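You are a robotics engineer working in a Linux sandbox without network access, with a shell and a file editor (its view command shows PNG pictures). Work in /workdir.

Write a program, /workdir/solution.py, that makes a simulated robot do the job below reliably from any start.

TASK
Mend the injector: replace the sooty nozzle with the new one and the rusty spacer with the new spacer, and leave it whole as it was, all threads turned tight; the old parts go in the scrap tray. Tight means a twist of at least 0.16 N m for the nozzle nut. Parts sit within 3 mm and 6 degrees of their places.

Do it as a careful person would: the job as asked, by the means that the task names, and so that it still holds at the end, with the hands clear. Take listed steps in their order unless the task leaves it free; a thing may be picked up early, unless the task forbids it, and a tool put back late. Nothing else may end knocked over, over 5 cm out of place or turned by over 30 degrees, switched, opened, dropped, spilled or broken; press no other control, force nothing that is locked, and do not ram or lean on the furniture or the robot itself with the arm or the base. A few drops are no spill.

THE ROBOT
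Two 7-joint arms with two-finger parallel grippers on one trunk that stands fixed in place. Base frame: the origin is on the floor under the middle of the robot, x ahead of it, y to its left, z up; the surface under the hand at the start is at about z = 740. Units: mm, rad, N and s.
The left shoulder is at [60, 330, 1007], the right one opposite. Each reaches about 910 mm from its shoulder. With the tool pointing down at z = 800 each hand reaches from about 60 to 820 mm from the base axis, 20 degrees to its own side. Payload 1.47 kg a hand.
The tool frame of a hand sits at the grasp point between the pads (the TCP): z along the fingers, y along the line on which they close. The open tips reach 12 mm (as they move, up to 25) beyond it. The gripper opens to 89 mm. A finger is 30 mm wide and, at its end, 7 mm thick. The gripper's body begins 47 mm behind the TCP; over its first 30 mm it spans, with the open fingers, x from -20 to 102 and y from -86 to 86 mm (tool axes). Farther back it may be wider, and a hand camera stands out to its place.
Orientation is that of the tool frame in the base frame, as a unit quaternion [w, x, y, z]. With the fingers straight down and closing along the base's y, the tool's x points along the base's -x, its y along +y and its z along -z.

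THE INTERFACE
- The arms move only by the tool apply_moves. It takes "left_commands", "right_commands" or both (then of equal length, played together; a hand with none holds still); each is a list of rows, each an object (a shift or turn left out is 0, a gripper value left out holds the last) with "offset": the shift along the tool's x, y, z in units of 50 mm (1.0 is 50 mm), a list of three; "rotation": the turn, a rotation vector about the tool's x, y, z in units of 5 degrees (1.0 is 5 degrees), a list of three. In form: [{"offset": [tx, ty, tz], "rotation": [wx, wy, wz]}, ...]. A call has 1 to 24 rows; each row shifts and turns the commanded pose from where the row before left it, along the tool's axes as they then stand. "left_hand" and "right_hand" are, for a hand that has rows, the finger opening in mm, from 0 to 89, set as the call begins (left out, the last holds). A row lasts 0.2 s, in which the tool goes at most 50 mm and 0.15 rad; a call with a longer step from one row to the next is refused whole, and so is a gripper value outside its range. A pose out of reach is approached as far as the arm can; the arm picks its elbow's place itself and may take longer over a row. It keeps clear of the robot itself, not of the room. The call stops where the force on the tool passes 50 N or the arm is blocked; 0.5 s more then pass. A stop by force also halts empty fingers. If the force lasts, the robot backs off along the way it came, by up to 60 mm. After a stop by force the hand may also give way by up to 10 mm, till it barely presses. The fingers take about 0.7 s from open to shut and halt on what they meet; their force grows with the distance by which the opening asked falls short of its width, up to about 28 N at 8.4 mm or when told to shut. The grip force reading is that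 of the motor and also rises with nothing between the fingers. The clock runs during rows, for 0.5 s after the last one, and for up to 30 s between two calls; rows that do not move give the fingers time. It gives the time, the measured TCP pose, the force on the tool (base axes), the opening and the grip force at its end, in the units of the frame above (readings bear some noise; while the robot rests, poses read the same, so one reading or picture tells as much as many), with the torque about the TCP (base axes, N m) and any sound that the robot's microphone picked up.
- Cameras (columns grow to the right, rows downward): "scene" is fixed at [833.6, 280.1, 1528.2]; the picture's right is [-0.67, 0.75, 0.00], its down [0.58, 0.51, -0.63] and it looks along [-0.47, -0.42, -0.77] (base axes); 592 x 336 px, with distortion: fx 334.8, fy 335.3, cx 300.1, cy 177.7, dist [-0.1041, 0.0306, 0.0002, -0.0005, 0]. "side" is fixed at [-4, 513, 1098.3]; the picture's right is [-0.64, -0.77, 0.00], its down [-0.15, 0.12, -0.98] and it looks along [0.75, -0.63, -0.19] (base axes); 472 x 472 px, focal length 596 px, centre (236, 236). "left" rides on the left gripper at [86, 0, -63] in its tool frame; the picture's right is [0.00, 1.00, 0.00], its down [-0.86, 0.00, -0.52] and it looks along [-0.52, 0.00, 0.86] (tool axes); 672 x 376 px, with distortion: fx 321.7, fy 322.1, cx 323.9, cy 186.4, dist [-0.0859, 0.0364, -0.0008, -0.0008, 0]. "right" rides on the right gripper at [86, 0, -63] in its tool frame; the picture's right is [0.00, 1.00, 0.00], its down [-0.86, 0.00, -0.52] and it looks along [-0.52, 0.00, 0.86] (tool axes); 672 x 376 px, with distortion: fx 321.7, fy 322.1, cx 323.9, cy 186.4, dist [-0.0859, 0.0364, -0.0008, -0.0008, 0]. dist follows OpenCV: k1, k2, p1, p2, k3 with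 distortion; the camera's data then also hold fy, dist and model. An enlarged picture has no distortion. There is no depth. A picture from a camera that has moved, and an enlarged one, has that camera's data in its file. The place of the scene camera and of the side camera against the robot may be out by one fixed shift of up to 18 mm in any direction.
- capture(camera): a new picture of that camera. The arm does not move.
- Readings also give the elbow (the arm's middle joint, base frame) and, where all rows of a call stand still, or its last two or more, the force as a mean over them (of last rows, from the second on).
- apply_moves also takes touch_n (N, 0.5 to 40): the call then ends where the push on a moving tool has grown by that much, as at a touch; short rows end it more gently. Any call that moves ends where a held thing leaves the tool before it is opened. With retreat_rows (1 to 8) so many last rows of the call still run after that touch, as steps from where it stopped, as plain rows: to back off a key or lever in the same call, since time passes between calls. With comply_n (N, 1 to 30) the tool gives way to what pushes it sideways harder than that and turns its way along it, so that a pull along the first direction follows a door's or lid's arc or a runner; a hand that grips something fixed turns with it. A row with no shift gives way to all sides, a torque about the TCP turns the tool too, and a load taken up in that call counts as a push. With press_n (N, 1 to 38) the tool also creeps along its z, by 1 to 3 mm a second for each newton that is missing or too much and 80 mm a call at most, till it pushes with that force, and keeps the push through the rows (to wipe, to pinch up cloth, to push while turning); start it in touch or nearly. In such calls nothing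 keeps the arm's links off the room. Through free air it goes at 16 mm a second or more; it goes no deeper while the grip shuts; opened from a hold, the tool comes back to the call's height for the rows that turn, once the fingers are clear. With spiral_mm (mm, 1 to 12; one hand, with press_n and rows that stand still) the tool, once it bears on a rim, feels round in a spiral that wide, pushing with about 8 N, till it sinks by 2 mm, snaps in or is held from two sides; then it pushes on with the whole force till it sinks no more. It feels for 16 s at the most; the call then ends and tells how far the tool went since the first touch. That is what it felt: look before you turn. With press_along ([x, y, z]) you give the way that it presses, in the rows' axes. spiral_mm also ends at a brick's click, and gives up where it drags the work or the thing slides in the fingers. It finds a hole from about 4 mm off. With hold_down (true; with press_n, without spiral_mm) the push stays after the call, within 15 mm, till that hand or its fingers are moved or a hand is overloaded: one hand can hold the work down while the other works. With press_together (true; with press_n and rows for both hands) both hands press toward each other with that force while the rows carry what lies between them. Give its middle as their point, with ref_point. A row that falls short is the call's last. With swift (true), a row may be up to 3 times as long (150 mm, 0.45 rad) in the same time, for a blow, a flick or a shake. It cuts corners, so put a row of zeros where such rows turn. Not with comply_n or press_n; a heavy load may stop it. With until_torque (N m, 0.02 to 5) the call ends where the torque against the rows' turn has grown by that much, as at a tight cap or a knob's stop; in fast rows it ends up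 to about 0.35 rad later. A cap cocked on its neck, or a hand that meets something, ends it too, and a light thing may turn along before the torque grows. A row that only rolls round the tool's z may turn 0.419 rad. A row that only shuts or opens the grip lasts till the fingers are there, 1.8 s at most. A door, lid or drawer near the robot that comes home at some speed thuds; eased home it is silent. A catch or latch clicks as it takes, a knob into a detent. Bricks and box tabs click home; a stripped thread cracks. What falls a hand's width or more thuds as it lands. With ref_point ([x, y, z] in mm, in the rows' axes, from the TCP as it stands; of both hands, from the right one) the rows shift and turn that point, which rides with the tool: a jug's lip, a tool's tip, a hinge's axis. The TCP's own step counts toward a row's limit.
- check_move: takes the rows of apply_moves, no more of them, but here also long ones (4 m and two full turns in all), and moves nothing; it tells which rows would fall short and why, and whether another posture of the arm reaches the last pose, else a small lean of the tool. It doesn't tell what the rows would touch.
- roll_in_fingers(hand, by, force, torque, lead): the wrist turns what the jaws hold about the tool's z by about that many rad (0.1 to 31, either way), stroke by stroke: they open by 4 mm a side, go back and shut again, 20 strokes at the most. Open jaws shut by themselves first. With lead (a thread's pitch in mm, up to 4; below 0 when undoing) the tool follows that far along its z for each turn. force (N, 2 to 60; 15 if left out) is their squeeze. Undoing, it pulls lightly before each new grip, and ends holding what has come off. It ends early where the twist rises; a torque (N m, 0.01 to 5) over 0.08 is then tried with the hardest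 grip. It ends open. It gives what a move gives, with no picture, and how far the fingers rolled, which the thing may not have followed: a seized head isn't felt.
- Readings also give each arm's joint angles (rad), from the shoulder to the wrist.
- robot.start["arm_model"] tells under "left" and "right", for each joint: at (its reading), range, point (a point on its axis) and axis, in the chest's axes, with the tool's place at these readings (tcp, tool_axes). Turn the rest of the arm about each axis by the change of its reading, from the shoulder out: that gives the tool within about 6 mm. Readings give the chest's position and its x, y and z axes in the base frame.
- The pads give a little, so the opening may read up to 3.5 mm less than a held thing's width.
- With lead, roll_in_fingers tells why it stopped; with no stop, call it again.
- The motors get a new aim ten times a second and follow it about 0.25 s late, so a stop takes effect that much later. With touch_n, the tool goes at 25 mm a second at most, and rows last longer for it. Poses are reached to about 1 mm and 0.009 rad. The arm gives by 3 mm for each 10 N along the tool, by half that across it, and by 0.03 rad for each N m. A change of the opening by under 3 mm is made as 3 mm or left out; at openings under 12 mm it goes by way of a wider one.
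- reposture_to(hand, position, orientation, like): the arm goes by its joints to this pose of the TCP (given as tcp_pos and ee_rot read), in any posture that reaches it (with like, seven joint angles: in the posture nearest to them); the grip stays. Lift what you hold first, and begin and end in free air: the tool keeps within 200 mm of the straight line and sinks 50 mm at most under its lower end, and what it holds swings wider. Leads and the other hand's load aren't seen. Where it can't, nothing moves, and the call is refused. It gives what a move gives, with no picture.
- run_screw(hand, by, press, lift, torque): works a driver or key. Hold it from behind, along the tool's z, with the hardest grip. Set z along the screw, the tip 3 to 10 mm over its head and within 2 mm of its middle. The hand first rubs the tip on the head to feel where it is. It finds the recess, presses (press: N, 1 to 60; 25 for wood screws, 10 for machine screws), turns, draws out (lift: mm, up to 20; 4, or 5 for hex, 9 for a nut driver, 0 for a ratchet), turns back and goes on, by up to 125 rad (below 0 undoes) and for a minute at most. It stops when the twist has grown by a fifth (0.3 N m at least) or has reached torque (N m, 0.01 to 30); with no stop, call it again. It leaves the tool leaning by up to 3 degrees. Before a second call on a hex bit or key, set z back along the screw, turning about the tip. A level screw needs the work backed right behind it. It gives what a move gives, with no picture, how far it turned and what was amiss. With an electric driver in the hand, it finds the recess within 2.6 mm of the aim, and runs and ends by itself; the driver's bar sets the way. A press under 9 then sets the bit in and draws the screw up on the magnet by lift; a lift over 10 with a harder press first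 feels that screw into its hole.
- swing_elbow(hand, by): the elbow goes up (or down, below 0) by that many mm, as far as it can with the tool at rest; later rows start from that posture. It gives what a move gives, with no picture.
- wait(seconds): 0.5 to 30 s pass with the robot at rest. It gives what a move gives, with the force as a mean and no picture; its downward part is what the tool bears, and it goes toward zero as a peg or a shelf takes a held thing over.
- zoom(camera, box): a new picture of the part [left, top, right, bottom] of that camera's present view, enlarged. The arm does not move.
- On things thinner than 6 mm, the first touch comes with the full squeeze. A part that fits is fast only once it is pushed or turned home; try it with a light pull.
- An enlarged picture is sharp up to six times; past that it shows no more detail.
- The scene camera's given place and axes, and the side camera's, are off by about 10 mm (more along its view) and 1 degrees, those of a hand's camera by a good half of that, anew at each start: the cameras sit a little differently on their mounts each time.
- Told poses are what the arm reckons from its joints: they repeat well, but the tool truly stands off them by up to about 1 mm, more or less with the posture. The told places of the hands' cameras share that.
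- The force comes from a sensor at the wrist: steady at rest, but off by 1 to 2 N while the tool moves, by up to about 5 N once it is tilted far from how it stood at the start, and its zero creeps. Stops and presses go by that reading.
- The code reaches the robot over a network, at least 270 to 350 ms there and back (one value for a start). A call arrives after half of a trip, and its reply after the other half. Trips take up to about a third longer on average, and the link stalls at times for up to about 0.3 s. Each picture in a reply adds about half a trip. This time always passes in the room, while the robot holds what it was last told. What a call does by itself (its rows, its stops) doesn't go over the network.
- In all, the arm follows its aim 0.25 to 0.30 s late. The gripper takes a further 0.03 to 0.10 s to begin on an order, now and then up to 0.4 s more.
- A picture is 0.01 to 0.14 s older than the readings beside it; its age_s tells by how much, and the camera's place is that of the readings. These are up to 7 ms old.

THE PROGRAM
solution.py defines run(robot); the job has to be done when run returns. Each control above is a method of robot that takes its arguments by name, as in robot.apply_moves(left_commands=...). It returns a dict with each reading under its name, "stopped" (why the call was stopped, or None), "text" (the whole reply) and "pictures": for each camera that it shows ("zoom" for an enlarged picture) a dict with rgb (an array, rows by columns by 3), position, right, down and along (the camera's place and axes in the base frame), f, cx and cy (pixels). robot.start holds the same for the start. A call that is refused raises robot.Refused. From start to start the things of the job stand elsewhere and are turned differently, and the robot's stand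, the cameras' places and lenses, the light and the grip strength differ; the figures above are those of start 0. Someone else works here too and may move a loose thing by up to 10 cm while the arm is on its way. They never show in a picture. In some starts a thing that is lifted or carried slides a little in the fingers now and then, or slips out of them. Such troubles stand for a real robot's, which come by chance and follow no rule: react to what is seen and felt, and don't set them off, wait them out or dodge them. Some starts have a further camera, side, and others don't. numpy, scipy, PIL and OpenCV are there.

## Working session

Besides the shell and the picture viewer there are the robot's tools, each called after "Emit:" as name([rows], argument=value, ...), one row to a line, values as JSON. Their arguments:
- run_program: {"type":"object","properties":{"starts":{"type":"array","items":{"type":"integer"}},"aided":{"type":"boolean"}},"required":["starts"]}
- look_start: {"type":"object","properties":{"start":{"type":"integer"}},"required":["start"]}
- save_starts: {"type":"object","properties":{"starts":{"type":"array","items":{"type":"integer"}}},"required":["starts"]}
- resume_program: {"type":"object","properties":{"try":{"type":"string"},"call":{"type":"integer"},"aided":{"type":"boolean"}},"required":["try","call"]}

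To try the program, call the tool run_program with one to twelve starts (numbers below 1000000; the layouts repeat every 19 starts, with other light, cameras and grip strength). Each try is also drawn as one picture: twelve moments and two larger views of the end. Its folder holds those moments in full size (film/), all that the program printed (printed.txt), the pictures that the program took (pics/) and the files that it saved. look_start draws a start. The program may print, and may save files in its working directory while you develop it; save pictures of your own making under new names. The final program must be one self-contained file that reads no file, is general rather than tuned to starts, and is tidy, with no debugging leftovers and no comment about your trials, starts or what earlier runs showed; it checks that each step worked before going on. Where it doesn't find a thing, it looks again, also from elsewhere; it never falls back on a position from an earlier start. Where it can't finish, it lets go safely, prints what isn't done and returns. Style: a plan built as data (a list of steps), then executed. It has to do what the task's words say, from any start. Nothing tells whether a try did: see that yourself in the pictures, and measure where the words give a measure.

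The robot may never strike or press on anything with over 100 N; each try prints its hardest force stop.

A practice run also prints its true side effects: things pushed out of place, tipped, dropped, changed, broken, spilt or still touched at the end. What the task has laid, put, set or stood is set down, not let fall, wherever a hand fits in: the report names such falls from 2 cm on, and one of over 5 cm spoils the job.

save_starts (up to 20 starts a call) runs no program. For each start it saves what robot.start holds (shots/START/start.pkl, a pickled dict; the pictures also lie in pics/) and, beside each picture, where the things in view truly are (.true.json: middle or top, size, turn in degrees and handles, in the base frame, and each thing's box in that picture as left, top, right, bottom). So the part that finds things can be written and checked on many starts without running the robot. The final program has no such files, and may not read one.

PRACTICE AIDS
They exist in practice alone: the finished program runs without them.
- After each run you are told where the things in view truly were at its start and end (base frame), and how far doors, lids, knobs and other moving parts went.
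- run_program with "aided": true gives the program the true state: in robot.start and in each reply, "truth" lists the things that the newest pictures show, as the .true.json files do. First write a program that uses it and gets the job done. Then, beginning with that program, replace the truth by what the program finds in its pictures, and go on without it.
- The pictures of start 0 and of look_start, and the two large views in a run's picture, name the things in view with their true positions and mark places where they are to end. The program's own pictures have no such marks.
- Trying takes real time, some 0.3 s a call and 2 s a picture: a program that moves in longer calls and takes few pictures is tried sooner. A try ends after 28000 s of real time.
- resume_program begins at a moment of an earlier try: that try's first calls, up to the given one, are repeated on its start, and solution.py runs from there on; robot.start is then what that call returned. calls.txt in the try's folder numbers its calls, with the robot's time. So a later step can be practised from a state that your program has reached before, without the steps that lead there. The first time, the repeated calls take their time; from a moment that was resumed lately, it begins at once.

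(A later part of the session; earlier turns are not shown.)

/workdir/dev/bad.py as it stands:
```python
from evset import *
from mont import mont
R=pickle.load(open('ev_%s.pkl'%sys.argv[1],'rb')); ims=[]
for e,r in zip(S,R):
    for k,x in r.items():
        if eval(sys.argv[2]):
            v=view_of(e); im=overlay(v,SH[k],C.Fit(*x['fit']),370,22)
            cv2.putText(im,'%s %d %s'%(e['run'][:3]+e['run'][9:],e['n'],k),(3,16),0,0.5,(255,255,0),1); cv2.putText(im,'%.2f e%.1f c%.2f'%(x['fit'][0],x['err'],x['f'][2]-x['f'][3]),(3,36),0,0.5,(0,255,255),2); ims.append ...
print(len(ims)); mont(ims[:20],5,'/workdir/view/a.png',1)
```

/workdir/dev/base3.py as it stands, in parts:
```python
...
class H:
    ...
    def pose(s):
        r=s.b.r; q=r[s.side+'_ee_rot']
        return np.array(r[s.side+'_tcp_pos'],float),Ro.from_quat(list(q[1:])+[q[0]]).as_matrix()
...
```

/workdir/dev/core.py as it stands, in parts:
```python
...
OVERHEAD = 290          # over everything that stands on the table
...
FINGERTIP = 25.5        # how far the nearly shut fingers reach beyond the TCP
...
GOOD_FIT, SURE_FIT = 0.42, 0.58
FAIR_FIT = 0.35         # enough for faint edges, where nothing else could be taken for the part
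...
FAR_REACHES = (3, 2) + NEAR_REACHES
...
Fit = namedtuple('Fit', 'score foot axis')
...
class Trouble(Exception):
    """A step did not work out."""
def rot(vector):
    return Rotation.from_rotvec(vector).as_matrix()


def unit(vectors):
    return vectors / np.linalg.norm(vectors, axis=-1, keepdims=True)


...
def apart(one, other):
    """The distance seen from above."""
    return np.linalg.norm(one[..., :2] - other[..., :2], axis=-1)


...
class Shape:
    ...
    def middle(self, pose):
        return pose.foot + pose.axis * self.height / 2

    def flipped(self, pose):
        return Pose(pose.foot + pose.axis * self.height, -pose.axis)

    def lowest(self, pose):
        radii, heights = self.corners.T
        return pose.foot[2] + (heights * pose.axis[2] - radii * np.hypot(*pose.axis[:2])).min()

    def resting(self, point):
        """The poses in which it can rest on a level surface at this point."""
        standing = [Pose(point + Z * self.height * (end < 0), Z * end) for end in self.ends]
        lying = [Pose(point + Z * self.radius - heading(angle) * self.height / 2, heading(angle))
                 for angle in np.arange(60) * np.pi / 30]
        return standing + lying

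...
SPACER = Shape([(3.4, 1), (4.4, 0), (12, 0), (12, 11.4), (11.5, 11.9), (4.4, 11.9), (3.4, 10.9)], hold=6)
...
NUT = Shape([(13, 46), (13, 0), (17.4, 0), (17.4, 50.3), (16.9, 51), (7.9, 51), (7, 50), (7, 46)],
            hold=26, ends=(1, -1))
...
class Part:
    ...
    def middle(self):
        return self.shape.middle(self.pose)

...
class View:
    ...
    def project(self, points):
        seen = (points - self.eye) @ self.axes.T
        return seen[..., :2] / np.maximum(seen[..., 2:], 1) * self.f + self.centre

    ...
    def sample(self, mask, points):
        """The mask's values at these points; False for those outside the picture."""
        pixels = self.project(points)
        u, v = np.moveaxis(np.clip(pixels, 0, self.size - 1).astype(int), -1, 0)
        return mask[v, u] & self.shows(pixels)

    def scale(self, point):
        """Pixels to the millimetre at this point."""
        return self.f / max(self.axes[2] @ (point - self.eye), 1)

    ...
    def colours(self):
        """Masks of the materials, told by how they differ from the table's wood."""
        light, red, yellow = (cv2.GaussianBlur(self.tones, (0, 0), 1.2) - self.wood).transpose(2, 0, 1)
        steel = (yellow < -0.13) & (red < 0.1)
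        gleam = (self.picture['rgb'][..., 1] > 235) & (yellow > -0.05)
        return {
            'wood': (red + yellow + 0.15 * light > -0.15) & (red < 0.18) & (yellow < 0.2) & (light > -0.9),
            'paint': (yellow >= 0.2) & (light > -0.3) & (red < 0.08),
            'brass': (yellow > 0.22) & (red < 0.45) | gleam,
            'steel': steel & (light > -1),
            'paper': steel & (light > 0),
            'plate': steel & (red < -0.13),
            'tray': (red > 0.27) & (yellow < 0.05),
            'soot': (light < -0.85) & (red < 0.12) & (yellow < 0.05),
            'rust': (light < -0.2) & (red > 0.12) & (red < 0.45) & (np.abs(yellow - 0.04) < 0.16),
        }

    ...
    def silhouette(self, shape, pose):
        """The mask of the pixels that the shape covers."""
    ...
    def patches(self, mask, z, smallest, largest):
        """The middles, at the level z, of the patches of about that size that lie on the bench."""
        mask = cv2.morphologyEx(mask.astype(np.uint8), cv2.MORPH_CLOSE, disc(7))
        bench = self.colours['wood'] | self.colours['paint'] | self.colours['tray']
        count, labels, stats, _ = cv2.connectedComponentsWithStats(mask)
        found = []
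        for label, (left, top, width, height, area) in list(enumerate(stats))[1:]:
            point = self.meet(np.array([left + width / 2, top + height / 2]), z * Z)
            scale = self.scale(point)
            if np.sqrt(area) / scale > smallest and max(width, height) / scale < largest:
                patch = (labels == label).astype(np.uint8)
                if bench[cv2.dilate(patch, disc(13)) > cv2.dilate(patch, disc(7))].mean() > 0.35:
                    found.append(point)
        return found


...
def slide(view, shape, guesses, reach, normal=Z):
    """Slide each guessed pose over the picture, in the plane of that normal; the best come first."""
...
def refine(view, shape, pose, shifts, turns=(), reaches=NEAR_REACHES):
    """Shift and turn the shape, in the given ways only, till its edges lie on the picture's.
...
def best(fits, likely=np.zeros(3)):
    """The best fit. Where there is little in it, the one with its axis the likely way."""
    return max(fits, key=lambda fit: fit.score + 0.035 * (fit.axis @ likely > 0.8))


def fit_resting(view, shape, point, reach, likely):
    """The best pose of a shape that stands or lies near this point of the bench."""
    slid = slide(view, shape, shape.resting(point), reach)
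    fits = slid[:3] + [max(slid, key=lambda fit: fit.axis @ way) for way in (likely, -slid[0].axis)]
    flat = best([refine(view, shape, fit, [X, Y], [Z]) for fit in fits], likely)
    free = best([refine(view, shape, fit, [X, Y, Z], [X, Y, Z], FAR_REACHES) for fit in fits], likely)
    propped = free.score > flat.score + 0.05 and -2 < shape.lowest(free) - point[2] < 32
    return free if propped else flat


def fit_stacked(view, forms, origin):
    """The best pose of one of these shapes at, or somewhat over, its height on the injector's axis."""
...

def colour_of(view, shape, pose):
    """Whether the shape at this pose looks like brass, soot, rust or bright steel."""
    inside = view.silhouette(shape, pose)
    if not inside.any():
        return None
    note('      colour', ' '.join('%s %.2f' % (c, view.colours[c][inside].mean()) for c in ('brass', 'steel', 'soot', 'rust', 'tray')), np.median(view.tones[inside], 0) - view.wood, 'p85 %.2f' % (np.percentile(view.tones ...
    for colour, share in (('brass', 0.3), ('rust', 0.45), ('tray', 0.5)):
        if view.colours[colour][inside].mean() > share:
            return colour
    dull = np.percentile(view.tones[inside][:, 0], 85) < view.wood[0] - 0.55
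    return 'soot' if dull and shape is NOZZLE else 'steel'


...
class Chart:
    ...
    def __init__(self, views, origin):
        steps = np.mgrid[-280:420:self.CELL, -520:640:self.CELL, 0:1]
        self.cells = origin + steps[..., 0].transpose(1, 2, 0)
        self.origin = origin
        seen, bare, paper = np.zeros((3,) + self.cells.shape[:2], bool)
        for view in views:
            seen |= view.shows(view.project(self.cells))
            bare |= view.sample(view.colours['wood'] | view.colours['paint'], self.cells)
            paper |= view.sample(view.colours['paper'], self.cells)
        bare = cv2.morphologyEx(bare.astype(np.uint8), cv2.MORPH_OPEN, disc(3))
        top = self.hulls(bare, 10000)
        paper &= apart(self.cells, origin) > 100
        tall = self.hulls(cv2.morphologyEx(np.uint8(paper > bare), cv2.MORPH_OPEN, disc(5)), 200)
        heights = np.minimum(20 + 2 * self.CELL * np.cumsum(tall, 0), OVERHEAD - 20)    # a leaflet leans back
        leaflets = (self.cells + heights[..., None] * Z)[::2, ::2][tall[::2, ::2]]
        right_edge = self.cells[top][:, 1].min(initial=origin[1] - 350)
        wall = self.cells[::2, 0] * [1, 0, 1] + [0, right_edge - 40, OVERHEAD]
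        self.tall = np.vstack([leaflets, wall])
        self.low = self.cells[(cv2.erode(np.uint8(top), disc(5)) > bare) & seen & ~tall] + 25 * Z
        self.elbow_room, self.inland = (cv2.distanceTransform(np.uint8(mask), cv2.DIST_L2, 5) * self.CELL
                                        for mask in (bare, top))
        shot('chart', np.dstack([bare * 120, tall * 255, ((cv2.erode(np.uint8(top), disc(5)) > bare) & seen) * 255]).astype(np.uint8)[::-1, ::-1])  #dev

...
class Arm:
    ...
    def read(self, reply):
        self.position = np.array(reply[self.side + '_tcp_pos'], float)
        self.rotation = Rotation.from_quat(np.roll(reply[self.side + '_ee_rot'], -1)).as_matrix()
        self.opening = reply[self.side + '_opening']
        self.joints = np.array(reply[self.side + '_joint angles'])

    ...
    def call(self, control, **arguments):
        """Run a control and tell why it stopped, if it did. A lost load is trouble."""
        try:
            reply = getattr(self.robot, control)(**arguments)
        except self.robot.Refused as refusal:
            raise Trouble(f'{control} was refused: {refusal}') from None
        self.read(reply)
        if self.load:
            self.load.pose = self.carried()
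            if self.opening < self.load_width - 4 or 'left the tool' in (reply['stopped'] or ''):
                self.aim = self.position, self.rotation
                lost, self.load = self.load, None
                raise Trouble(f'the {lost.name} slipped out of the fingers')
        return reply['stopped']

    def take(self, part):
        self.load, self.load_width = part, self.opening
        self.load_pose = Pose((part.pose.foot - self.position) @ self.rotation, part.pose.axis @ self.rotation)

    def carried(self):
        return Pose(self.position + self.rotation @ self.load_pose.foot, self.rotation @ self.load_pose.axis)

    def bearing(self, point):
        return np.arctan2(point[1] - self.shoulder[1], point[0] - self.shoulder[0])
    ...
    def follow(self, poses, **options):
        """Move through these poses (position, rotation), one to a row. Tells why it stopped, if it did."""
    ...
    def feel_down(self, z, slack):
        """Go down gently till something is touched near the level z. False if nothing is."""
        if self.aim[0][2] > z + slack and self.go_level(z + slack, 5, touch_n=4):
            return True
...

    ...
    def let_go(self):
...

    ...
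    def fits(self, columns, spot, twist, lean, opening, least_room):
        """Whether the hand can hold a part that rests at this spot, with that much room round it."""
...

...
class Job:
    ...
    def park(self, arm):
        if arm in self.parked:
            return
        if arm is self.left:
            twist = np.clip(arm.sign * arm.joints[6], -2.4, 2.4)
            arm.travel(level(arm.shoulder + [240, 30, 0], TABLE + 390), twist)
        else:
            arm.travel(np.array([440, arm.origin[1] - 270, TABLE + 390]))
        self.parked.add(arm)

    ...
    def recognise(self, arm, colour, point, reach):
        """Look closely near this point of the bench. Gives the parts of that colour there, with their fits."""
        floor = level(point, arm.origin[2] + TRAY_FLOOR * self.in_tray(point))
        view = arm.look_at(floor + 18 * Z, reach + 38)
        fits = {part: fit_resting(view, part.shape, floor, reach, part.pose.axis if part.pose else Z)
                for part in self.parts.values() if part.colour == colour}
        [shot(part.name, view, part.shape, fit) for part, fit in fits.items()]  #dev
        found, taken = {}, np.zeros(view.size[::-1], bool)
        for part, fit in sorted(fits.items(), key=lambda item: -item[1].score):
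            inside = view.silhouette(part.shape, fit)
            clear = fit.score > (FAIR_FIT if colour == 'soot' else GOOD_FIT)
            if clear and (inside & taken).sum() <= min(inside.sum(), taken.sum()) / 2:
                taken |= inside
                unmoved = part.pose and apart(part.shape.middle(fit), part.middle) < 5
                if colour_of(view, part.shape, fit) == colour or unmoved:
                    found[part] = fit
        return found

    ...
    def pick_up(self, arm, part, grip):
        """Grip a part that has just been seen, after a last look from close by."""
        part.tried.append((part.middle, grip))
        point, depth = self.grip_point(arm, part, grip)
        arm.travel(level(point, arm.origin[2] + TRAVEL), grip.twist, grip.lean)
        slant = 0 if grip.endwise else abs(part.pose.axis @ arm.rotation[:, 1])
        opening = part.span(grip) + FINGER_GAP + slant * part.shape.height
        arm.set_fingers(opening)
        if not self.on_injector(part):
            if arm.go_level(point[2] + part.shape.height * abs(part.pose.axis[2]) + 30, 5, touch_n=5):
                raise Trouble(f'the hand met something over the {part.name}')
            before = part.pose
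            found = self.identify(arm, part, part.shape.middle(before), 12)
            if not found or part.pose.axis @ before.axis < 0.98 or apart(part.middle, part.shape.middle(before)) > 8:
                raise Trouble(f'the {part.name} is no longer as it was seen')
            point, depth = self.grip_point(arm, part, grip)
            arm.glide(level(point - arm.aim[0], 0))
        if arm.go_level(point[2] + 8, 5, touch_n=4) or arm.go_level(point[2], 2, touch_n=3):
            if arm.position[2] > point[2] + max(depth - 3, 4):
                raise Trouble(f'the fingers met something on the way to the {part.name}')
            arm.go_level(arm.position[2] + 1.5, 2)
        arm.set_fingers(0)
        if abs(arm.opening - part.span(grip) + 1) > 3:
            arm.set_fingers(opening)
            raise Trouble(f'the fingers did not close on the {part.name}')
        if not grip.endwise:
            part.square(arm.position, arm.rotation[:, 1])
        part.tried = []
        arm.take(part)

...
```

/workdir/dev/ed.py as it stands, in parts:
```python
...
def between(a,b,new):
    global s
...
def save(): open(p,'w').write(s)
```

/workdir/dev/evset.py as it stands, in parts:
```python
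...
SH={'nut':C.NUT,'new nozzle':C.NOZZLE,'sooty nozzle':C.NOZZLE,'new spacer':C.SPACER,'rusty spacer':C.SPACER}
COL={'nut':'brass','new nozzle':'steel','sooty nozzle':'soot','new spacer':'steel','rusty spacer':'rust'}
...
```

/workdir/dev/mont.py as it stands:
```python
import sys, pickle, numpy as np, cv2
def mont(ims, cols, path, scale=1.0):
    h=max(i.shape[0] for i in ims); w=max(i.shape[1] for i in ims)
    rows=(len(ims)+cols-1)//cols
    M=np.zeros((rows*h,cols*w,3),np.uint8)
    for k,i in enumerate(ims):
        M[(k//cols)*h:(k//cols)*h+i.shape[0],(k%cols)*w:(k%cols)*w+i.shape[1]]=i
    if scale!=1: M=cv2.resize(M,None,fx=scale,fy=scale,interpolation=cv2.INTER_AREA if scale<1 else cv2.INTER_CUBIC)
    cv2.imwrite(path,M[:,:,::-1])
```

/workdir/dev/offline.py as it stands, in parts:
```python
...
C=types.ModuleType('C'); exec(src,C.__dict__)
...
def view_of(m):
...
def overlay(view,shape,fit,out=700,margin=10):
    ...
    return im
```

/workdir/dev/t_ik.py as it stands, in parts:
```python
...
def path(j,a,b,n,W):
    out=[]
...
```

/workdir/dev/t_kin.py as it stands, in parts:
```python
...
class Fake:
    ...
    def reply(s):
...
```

View /workdir/runs/019_start5/film.png

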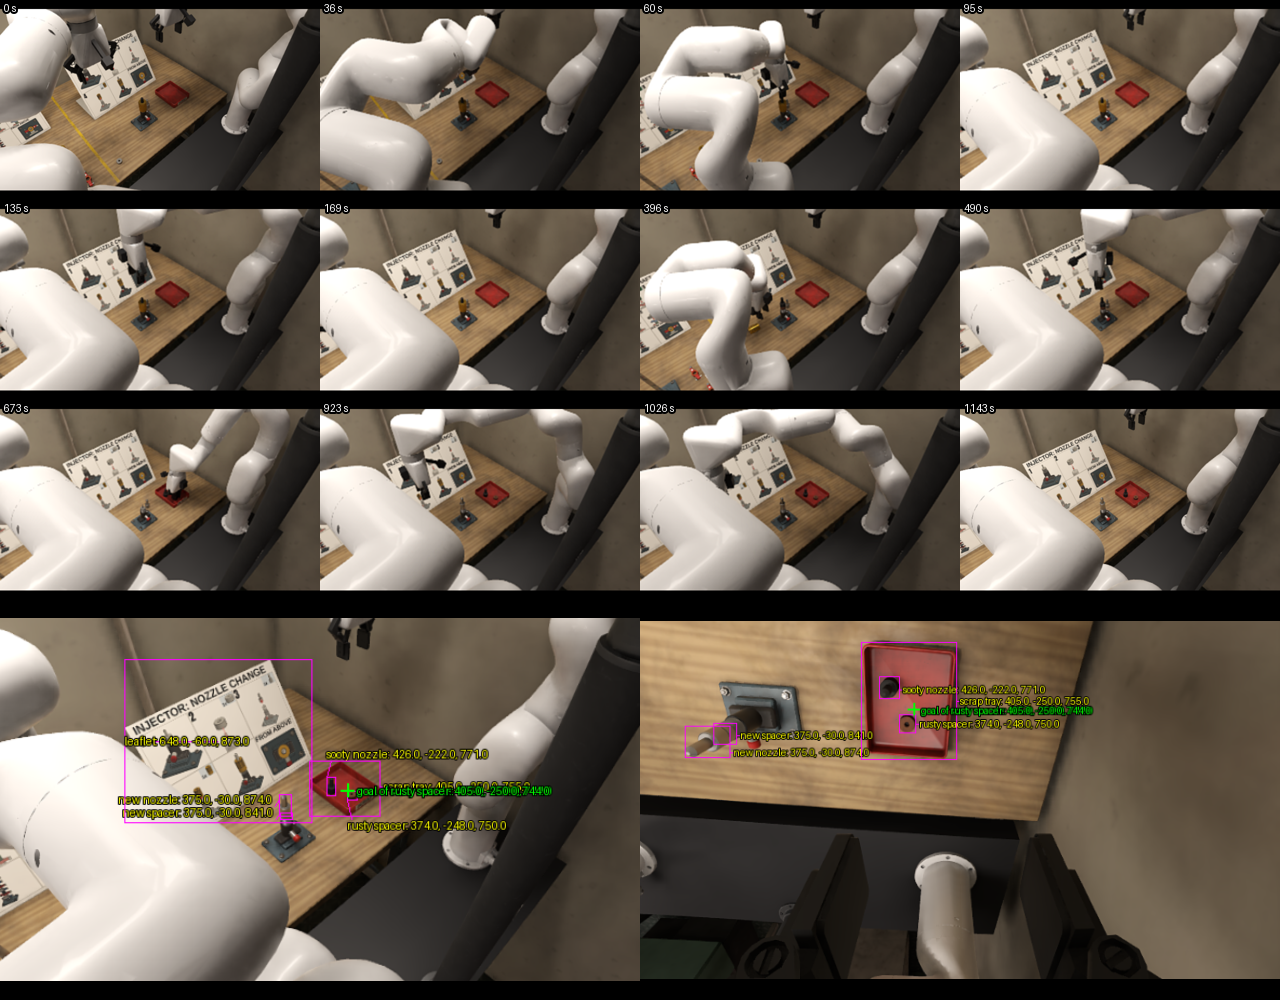

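```bash
cd /workdir; cat > /tmp/e.py <<'EOF'
import sys; sys.path.insert(0,'dev'); from ed import *
rep('''arm.shoulder + [240, 30, 0]''','''arm.shoulder + [210, 120, 0]''')
rep('''                lost, self.load = self.load, None
                raise Trouble(f'the {lost.name} slipped out of the fingers')
        return reply['stopped']
''','''                lost, self.load = self.load, None
                self.empty_fingers()
                raise Trouble(f'the {lost.name} slipped out of the fingers')
        return reply['stopped']

    def empty_fingers(self):
        """After a slip the fingers may shut on something slimmer. Take that down by touch and let go."""
        self.follow([self.aim] * 3)
        if self.opening > 3:
            self.feel_down(self.origin[2] + FINGERTIP, OVERHEAD)
            self.let_go()
''')
rep('''    return free if propped else flat
''','''    fit = free if propped else flat
    if shape is NUT and abs(fit.axis[2]) < 0.5:
        plain, knurled = (roughness(view, fit, heights) for heights in ((8, 18), (33, 43)))
        if plain > 1.5 * knurled:
            return Fit(fit.score, *NUT.flipped(fit))
    return fit


def roughness(view, pose, heights):
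    """How strongly the side of the nut is grooved between these heights."""
    facing = unit(np.cross(pose.axis, np.cross(view.eye - NUT.middle(pose), pose.axis)))
    arc = rot(np.outer(np.linspace(-0.8, 0.8, 60), pose.axis)) @ facing * NUT.radius
    points = pose.foot + arc + np.linspace(*heights, 12)[:, None, None] * pose.axis
    light = cv2.remap(view.tones, np.float32(view.project(points)), None, cv2.INTER_LINEAR)[..., 0]
    return np.abs(np.diff(light.mean(0), 2)).mean()
''')
rep('''def colour_of(view''','''def stands_out(view, shape, pose):
    """Whether less of the bench shows within the shape's outline than round it."""
    inside = view.silhouette(shape, pose)
    distance = cv2.distanceTransform(np.uint8(~inside), cv2.DIST_L2, 3) / view.scale(shape.middle(pose))
    around, bench = (distance > 1) & (distance < 5), view.colours['bench']
    return inside.any() and around.any() and bench[around].mean() - bench[inside].mean() > 0.15


def colour_of(view''')
rep('''        return {
            'wood': (red + yellow + 0.15 * light > -0.15) & (red < 0.18) & (yellow < 0.2) & (light > -0.9),
            'paint': (yellow >= 0.2) & (light > -0.3) & (red < 0.08),
''','''        wood = (red + yellow + 0.15 * light > -0.15) & (red < 0.18) & (yellow < 0.2) & (light > -0.9)
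        paint = (yellow >= 0.2) & (light > -0.3) & (red < 0.08)
        tray = (red > 0.27) & (yellow < 0.05)
        return {
            'table': wood | paint,
            'tray': tray,
            'bench': wood | paint | tray,
''')
rep('''            'tray': (red > 0.27) & (yellow < 0.05),
''','')
rep('''        bench = self.colours['wood'] | self.colours['paint'] | self.colours['tray']
''','')
rep('''                if bench[cv2.dilate(patch''','''                if self.colours['bench'][cv2.dilate(patch''')
rep('''view.sample(view.colours['wood'] | view.colours['paint'], self.cells)''','''view.sample(view.colours['table'], self.cells)''')
rep('''        for part, fit in sorted(fits.items(), key=lambda item: -item[1].score):
            inside = view.silhouette(part.shape, fit)
            clear = fit.score > (FAIR_FIT if colour == 'soot' else GOOD_FIT)
            if clear and (inside & taken).sum() <= min(inside.sum(), taken.sum()) / 2:
''','''        # The nozzle comes first, as its lower half could pass for a spacer.
        for part, fit in sorted(fits.items(), key=lambda item: -item[0].shape.height):
            inside = view.silhouette(part.shape, fit)
            enough = GOOD_FIT if part.shape is SPACER else FAIR_FIT
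            clear = fit.score > (enough if stands_out(view, part.shape, fit) else SURE_FIT)
            if clear and (inside & taken).sum() <= min(inside.sum(), taken.sum()) / 2:
''')
rep('''            if not found or part.pose.axis @ before.axis < 0.98 or apart(part.middle, part.shape.middle(before)) > 8:
''','''            turned = abs(part.pose.axis @ before.axis) < 0.98
            if not found or turned or apart(part.middle, part.shape.middle(before)) > 8:
''')
save()
EOF
python /tmp/e.py; grep -n "'wood'\|'paint'" dev/*.py | grep -v "core_v\|m\['wood'\]\|e\['wood'\]"; cd dev; cat > t_kn.py <<'EOF'
from evset import *
from mont import mont
R=pickle.load(open('ev_b.pkl','rb')); L=[]
for e,r in zip(S,R):
    x=r.get('nut')
    if x and x['lying'] and x['err']<8.5:
        v=view_of(e); f=C.Fit(*x['fit']); a,b=(C.roughness(v,f,h) for h in ((8,18),(33,43)))
        L.append((b/a,v,f,e))
L.sort(key=lambda l:l[0]); print(np.array([l[0] for l in L]))
ims=[]
for q,v,f,e in L[:15]:
    im=overlay(v,C.NUT,f,370,15); cv2.putText(im,'%.2f  s%.2f'%(q,f.score),(3,26),0,0.7,(0,255,255),2)
    P=C.NUT.middle(f); k=185/((25.5+15)*v.scale(P)); t=(v.project(f.foot+51*f.axis)-v.project(P))*k+185; cv2.circle(im,tuple(t.astype(int)),7,(255,0,0),-1); ims.append(im)
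mont(ims,5,'/workdir/view/a.png',1)
EOF
python t_kn.py
```

```text
dev/evset.py:16:    ring=(d>1)&(d<5); m=v.colours[COL[k]]; nw=~(v.colours['wood']|v.colours['paint']|v.colours['tray'])
[ 0.03  0.05  0.05  0.06  0.07  0.08  0.1   0.11  0.12  0.13  0.15  0.25  0.45  2.22  2.7   4.87  5.22  5.48  6.11  6.42  7.05  7.42  7.84  8.33  8.78  9.09  9.13  9.16  9.86 10.36 10.51 11.46 11.63
 12.03 12.63 12.97 13.   15.   15.36]
```

View /workdir/view/a.png

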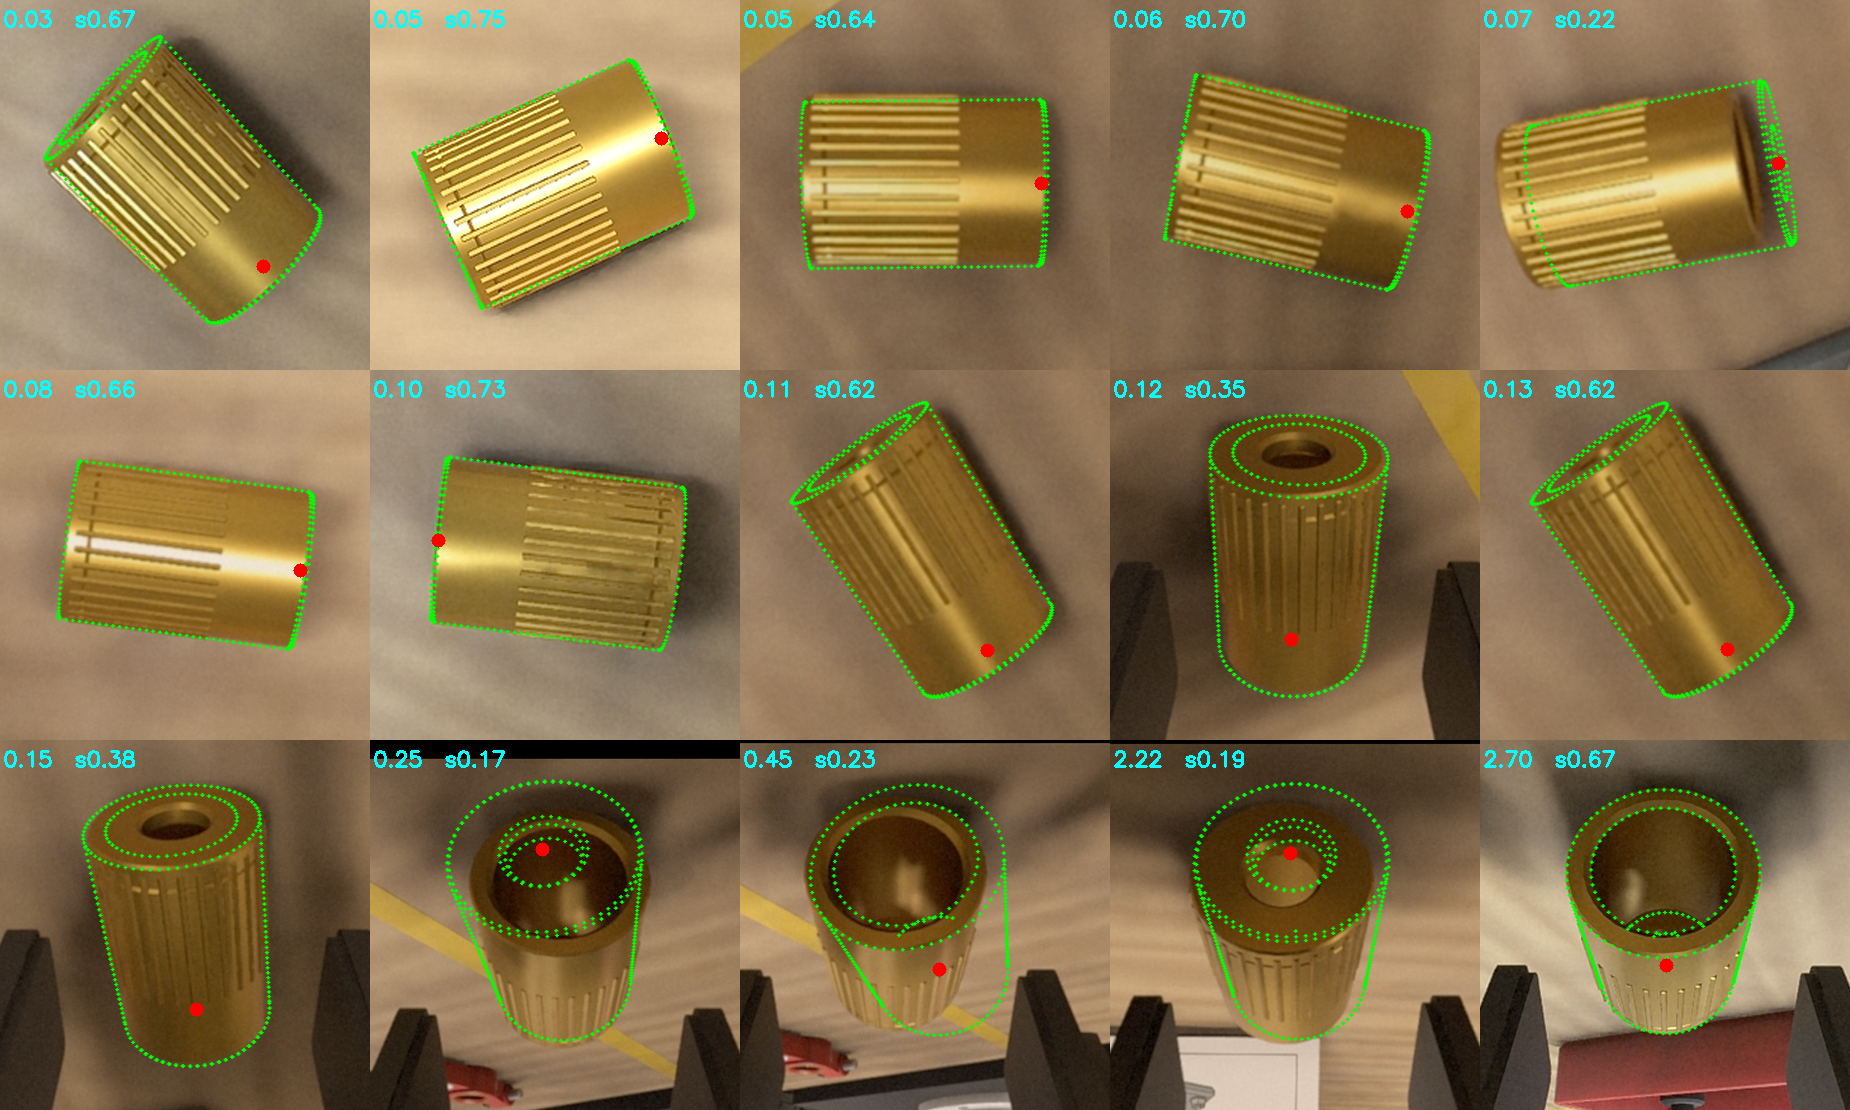

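```bash
cd /workdir; cat > /tmp/e.py <<'EOF'
import sys; sys.path.insert(0,'dev'); from ed import *
between('''def fit_resting(view''','''def fit_stacked(''','''def knurl_up(view, pose):
    """The pose of a lying nut, turned end for end if the grooves are on the wrong half of it."""
    facing = unit(np.cross(pose.axis, np.cross(view.eye - NUT.middle(pose), pose.axis)))
    arc = pose.foot + rot(np.outer(np.linspace(-0.8, 0.8, 60), pose.axis)) @ facing * NUT.radius
    roughness = []
    for heights in (np.arange(8, 19), np.arange(33, 44)):
        pixels = np.float32(view.project(arc + heights[:, None, None] * pose.axis))
        light = cv2.remap(view.tones, pixels, None, cv2.INTER_LINEAR)[..., 0]
        roughness.append(np.abs(np.diff(light.mean(0), 2)).mean())
    return NUT.flipped(pose) if roughness[0] > roughness[1] else pose


def fit_resting(view, shape, point, reach, likely):
    """The best pose of a shape that stands or lies near this point of the bench."""
    slid = slide(view, shape, shape.resting(point), reach)
    poses = slid[:3] + [max(slid, key=lambda fit: fit.axis @ way) for way in (likely, -slid[0].axis)]
    poses = [knurl_up(view, pose) if shape is NUT and not pose.axis[2] else pose for pose in poses]
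    flat = best([refine(view, shape, pose, [X, Y], [Z]) for pose in poses], likely)
    free = best([refine(view, shape, pose, [X, Y, Z], [X, Y, Z], FAR_REACHES) for pose in poses], likely)
    propped = free.score > flat.score + 0.05 and -2 < shape.lowest(free) - point[2] < 32
    return free if propped else flat


''')
save()
EOF
python /tmp/e.py; cd dev; python - <<'EOF'
s=open('evset.py').read()
s=s.replace("nw=~(v.colours['wood']|v.colours['paint']|v.colours['tray'])","nw=~v.colours['bench']")
s=s.replace("""    return r
if __name__""","""    taken=np.zeros(v.size[::-1],bool)
    for k in sorted(r,key=lambda k:-SH[k].height):
        fit=C.Fit(*r[k]['fit']); inside=v.silhouette(SH[k],fit); enough=C.GOOD_FIT if SH[k] is C.SPACER else C.FAIR_FIT
        clear=fit.score>(enough if C.stands_out(v,SH[k],fit) else C.SURE_FIT); r[k]['ok']=False
        if clear and (inside&taken).sum()<=min(inside.sum(),taken.sum())/2:
            taken|=inside; r[k]['ok']=r[k]['col']==COL[k]
    return r
if __name__""")
open('evset.py','w').write(s)
EOF
export OMP_NUM_THREADS=1 OPENBLAS_NUM_THREADS=1; time python evset.py c; python plot.py c; python bad.py c "x['ok'] and x['err']>6"
```

```text
new nozzle standing 137 right 126 score pct [0.31 0.53 0.63 0.68] err [1.7 3.3] t 0.28
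new nozzle lying 26 right 23 score pct [0.33 0.43 0.5  0.62] err [1.3 2.2] t 0.26
new spacer standing 170 right 133 score pct [0.3  0.56 0.65 0.67] err [1.4 2.6] t 0.26
nut standing 81 right 70 score pct [0.44 0.59 0.65 0.68] err [1.4 2.4] t 0.40
nut lying 39 right 35 score pct [0.35 0.42 0.56 0.65] err [2.3 3.3] t 0.34
sooty nozzle standing 41 right 41 score pct [0.45 0.46 0.55 0.6 ] err [1.2 2. ] t 0.39
sooty nozzle lying 2 right 2 score pct [0.69 0.69 0.69 0.69] err [0.9 1. ] t 0.30
rusty spacer standing 60 right 59 score pct [0.48 0.59 0.65 0.67] err [1.1 2.1] t 0.29
46
real	3m55.413s
user	7m22.670s
sys	0m4.850s
```

```bash
cd /workdir/dev; python - <<'EOF'
import pickle,numpy as np
R=pickle.load(open('ev_c.pkl','rb')); S=pickle.load(open('set.pkl','rb'))
print('accepted, off truth:',[(e['run'][:3]+e['run'][9:],e['n'],k[4:8],round(x['fit'][0],2),int(x['err'])) for e,r in zip(S,R) for k,x in r.items() if x['ok'] and x['err']>6 ])
print('rejected, right:',[(e['run'][:3]+e['run'][9:],e['n'],k,round(x['fit'][0],2),x['col'],round(x['f'][2]-x['f'][3],2)) for e,r in zip(S,R) for k,x in r.items() if not x['ok'] and x['err']<4.5])
EOF
python bad.py c "x['ok'] and x['err']>6 and x['fit'][0]<0.6"
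```

```text
accepted, off truth: [('0157', 263, 'spac', np.float64(0.51), 437), ('0157', 313, 'spac', np.float64(0.43), 402), ('0157', 329, 'spac', np.float64(0.44), 399), ('01611', 94, 'nozz', np.float64(0.56), 6), ('01611', 103, 'spac', np.float64(0.53), 183), ('01714', 87, 'spac', np.float64(0.56), 196), ('01718', 93, 'spac', np.float64(0.43), 61), ('0184', 247, 'y sp', np.float64(0.72), 153), ('0184', 254, 'y sp', np.float64(0.71), 153), ('0184', 259, 'y sp', np.float64(0.6), 153), ('0191', 275, 'spac', np.float64(0.69), 89), ('0191', 283, 'spac', np.float64(0.7), 89), ('0191', 288, 'spac', np.float64(0.63), 89), ('0191', 340, 'spac', np.float64(0.47), 105), ('0191', 345, 'nozz', np.float64(0.77), 251), ('0191', 358, 'nozz', np.float64(0.61), 252), ('0191', 372, 'nozz', np.float64(0.6), 251), ('0191', 382, 'nozz', np.float64(0.66), 251), ('0191', 389, 'nozz', np.float64(0.69), 250), ('0191', 393, 'spac', np.float64(0.53), 374), ('0191', 415, 'nozz', np.float64(0.37), 193), ('0191', 466, 'spac', np.float64(0.52), 375), ('0191', 496, 'spac', np.float64(0.45), 104), ('0191', 566, 'nozz', np.float64(0.56), 252), ('0191', 582, 'nozz', np.float64(0.52), 111), ('0191', 588, 'nozz', np.float64(0.6), 112), ('0191', 606, 'nozz', np.float64(0.61), 66), ('0191', 611, 'nozz', np.float64(0.63), 66), ('0192', 94, 'nozz', np.float64(0.77), 6), ('0192', 95, 'nozz', np.float64(0.76), 6), ('0192', 246, 'spac', np.float64(0.72), 98), ('0192', 270, 'spac', np.float64(0.63), 99), ('0194', 329, 'spac', np.float64(0.43), 369), ('0194', 352, 'spac', np.float64(0.42), 107), ('0194', 518, 'spac', np.float64(0.53), 209), ('0194', 520, 'spac', np.float64(0.45), 373), ('0194', 733, 'spac', np.float64(0.45), 96), ('0194', 733, 'nozz', np.float64(0.37), 196), ('0194', 1084, 'spac', np.float64(0.43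), 103), ('0194', 1304, 'spac', np.float64(0.47), 103), ('0196', 360, 'spac', np.float64(0.47), 373), ('0196', 431, 'spac', np.float64(0.5), 105), ('0196', 537, 'spac', np.float64(0.59), 95), ('0196', 570, 'nozz', np.float64(0.54), 8), ('0196', 606, 'spac', np.float64(0.45), 94), ('0196', 913, 'spac', np.float64(0.51), 104)]
rejected, right: [('0151', 244, 'new nozzle', np.float64(0.64), 'soot', np.float64(0.55)), ('0182', 279, 'new spacer', np.float64(0.31), 'brass', np.float64(0.43)), ('0182', 301, 'new spacer', np.float64(0.3), 'brass', np.float64(0.44)), ('0183', 97, 'new nozzle', np.float64(0.31), 'steel', np.float64(0.31)), ('0194', 518, 'new nozzle', np.float64(0.33), 'steel', np.float64(0.4)), ('0195', 461, 'nut', np.float64(0.35), 'brass', np.float64(0.44)), ('0199', 232, 'new nozzle', np.float64(0.62), 'soot', np.float64(0.62))]
30
```

View /workdir/view/a.png

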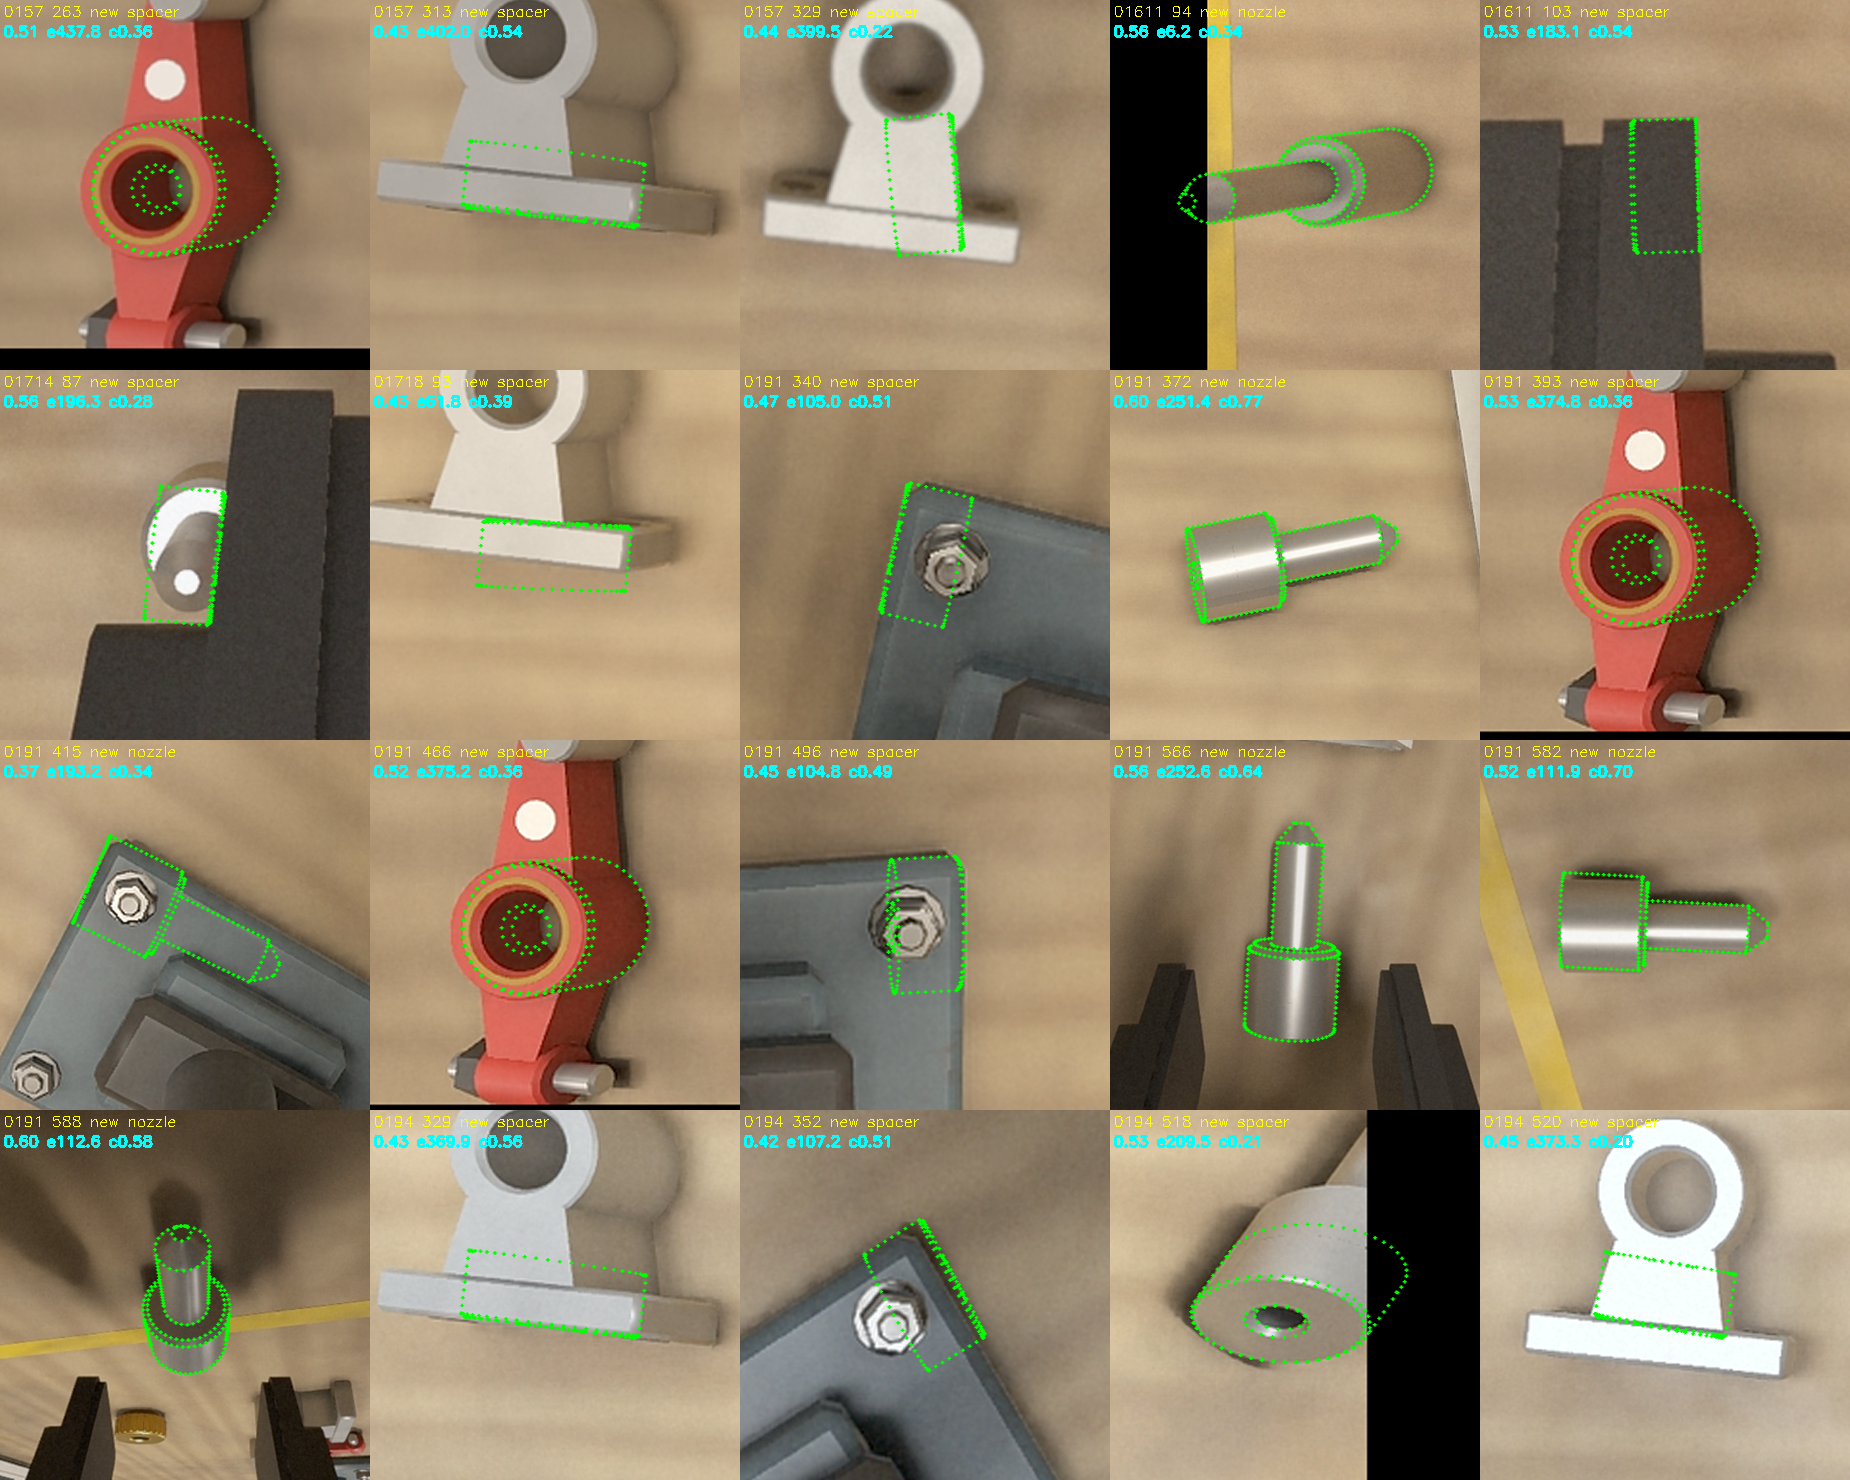

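```bash
cd /workdir/dev; python - <<'EOF'
import pickle,numpy as np
R=pickle.load(open('ev_c.pkl','rb')); S=pickle.load(open('set.pkl','rb'))
f=lambda x:'(%.2f in%.2f ring%.2f %s)'%(x['fit'][0],x['f'][2],x['f'][3],'L' if abs(x['fit'][2][2])<0.7 else 'S')
for k in ('new spacer','rusty spacer','new nozzle','sooty nozzle','nut'):
    print(k,'true:',' '.join(f(x) for x in sorted((r[k] for r in R if k in r and r[k]['ok'] and r[k]['err']<6.5 and r[k]['fit'][0]<0.58),key=lambda x:x['fit'][0])))
    print(k,'false:',' '.join(f(x) for x in sorted((r[k] for r in R if k in r and r[k]['ok'] and r[k]['err']>=6.5 and r[k]['fit'][0]<0.6),key=lambda x:x['fit'][0])))
EOF
```

```text
new spacer true: (0.42 in0.58 ring0.00 S) (0.53 in0.63 ring0.00 S) (0.55 in0.97 ring0.64 S) (0.55 in0.90 ring0.48 S) (0.56 in0.97 ring0.34 S) (0.56 in0.95 ring0.25 S) (0.56 in0.82 ring0.31 S) (0.57 in0.99 ring0.17 S) (0.57 in0.77 ring0.22 S) (0.58 in0.82 ring0.16 S)
new spacer false: (0.42 in0.98 ring0.47 L) (0.43 in0.66 ring0.27 L) (0.43 in0.87 ring0.33 L) (0.43 in0.89 ring0.32 L) (0.43 in1.00 ring0.79 L) (0.44 in1.00 ring0.78 L) (0.45 in0.94 ring0.74 L) (0.45 in1.00 ring0.55 L) (0.45 in0.99 ring0.53 L) (0.45 in1.00 ring0.51 L) (0.47 in1.00 ring0.66 L) (0.47 in0.50 ring0.12 S) (0.47 in0.99 ring0.48 L) (0.50 in0.99 ring0.50 L) (0.51 in1.00 ring0.62 L) (0.51 in0.52 ring0.16 S) (0.52 in0.55 ring0.19 S) (0.53 in0.54 ring0.18 S) (0.53 in0.99 ring0.45 L) (0.53 in0.43 ring0.23 L) (0.56 in0.85 ring0.58 L) (0.59 in1.00 ring0.53 L)
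rusty spacer true: (0.48 in0.90 ring0.54 S)
rusty spacer false: 
new nozzle true: (0.36 in0.33 ring0.00 S) (0.43 in0.86 ring0.04 L) (0.44 in0.69 ring0.08 L) (0.45 in0.81 ring0.30 S) (0.46 in0.71 ring0.00 L) (0.47 in0.86 ring0.10 L) (0.47 in0.82 ring0.32 S) (0.48 in0.82 ring0.31 S) (0.50 in0.91 ring0.57 L) (0.51 in0.76 ring0.25 L) (0.51 in0.83 ring0.03 L) (0.52 in0.70 ring0.34 S) (0.53 in0.85 ring0.42 S) (0.53 in0.84 ring0.06 L) (0.54 in0.65 ring0.32 S) (0.55 in0.78 ring0.32 S) (0.56 in0.80 ring0.00 S) (0.56 in0.34 ring0.00 S) (0.57 in0.89 ring0.08 S) (0.57 in0.87 ring0.15 S) (0.57 in0.85 ring0.14 S) (0.58 in0.73 ring0.32 S)
new nozzle false: (0.37 in1.00 ring0.83 L) (0.37 in0.99 ring0.65 L) (0.52 in0.80 ring0.10 L) (0.54 in0.67 ring0.08 L) (0.56 in0.87 ring0.23 L) (0.60 in0.78 ring0.01 L) (0.60 in0.91 ring0.33 L)
sooty nozzle true: (0.45 in0.82 ring0.00 S) (0.46 in0.85 ring0.00 S) (0.46 in0.86 ring0.00 S) (0.48 in0.92 ring0.00 S) (0.49 in0.89 ring0.00 S) (0.51 in0.88 ring0.00 S) (0.51 in0.88 ring0.00 S) (0.54 in0.85 ring0.00 S) (0.55 in0.84 ring0.00 S) (0.55 in0.84 ring0.00 S) (0.55 in0.83 ring0.00 S) (0.56 in0.84 ring0.00 S) (0.56 in0.83 ring0.00 S) (0.57 in0.84 ring0.00 S) (0.58 in0.86 ring0.00 S)
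sooty nozzle false: 
nut true: (0.41 in0.92 ring0.41 L) (0.42 in0.86 ring0.19 L) (0.44 in0.98 ring0.01 S) (0.48 in0.91 ring0.23 L) (0.51 in0.94 ring0.32 L) (0.51 in0.98 ring0.30 L) (0.52 in0.98 ring0.26 L) (0.54 in0.98 ring0.23 S) (0.54 in0.95 ring0.40 L) (0.56 in0.94 ring0.12 S) (0.56 in0.99 ring0.38 L) (0.57 in0.89 ring0.14 L) (0.57 in0.63 ring0.14 L) (0.58 in0.99 ring0.43 L)
nut false: 
```

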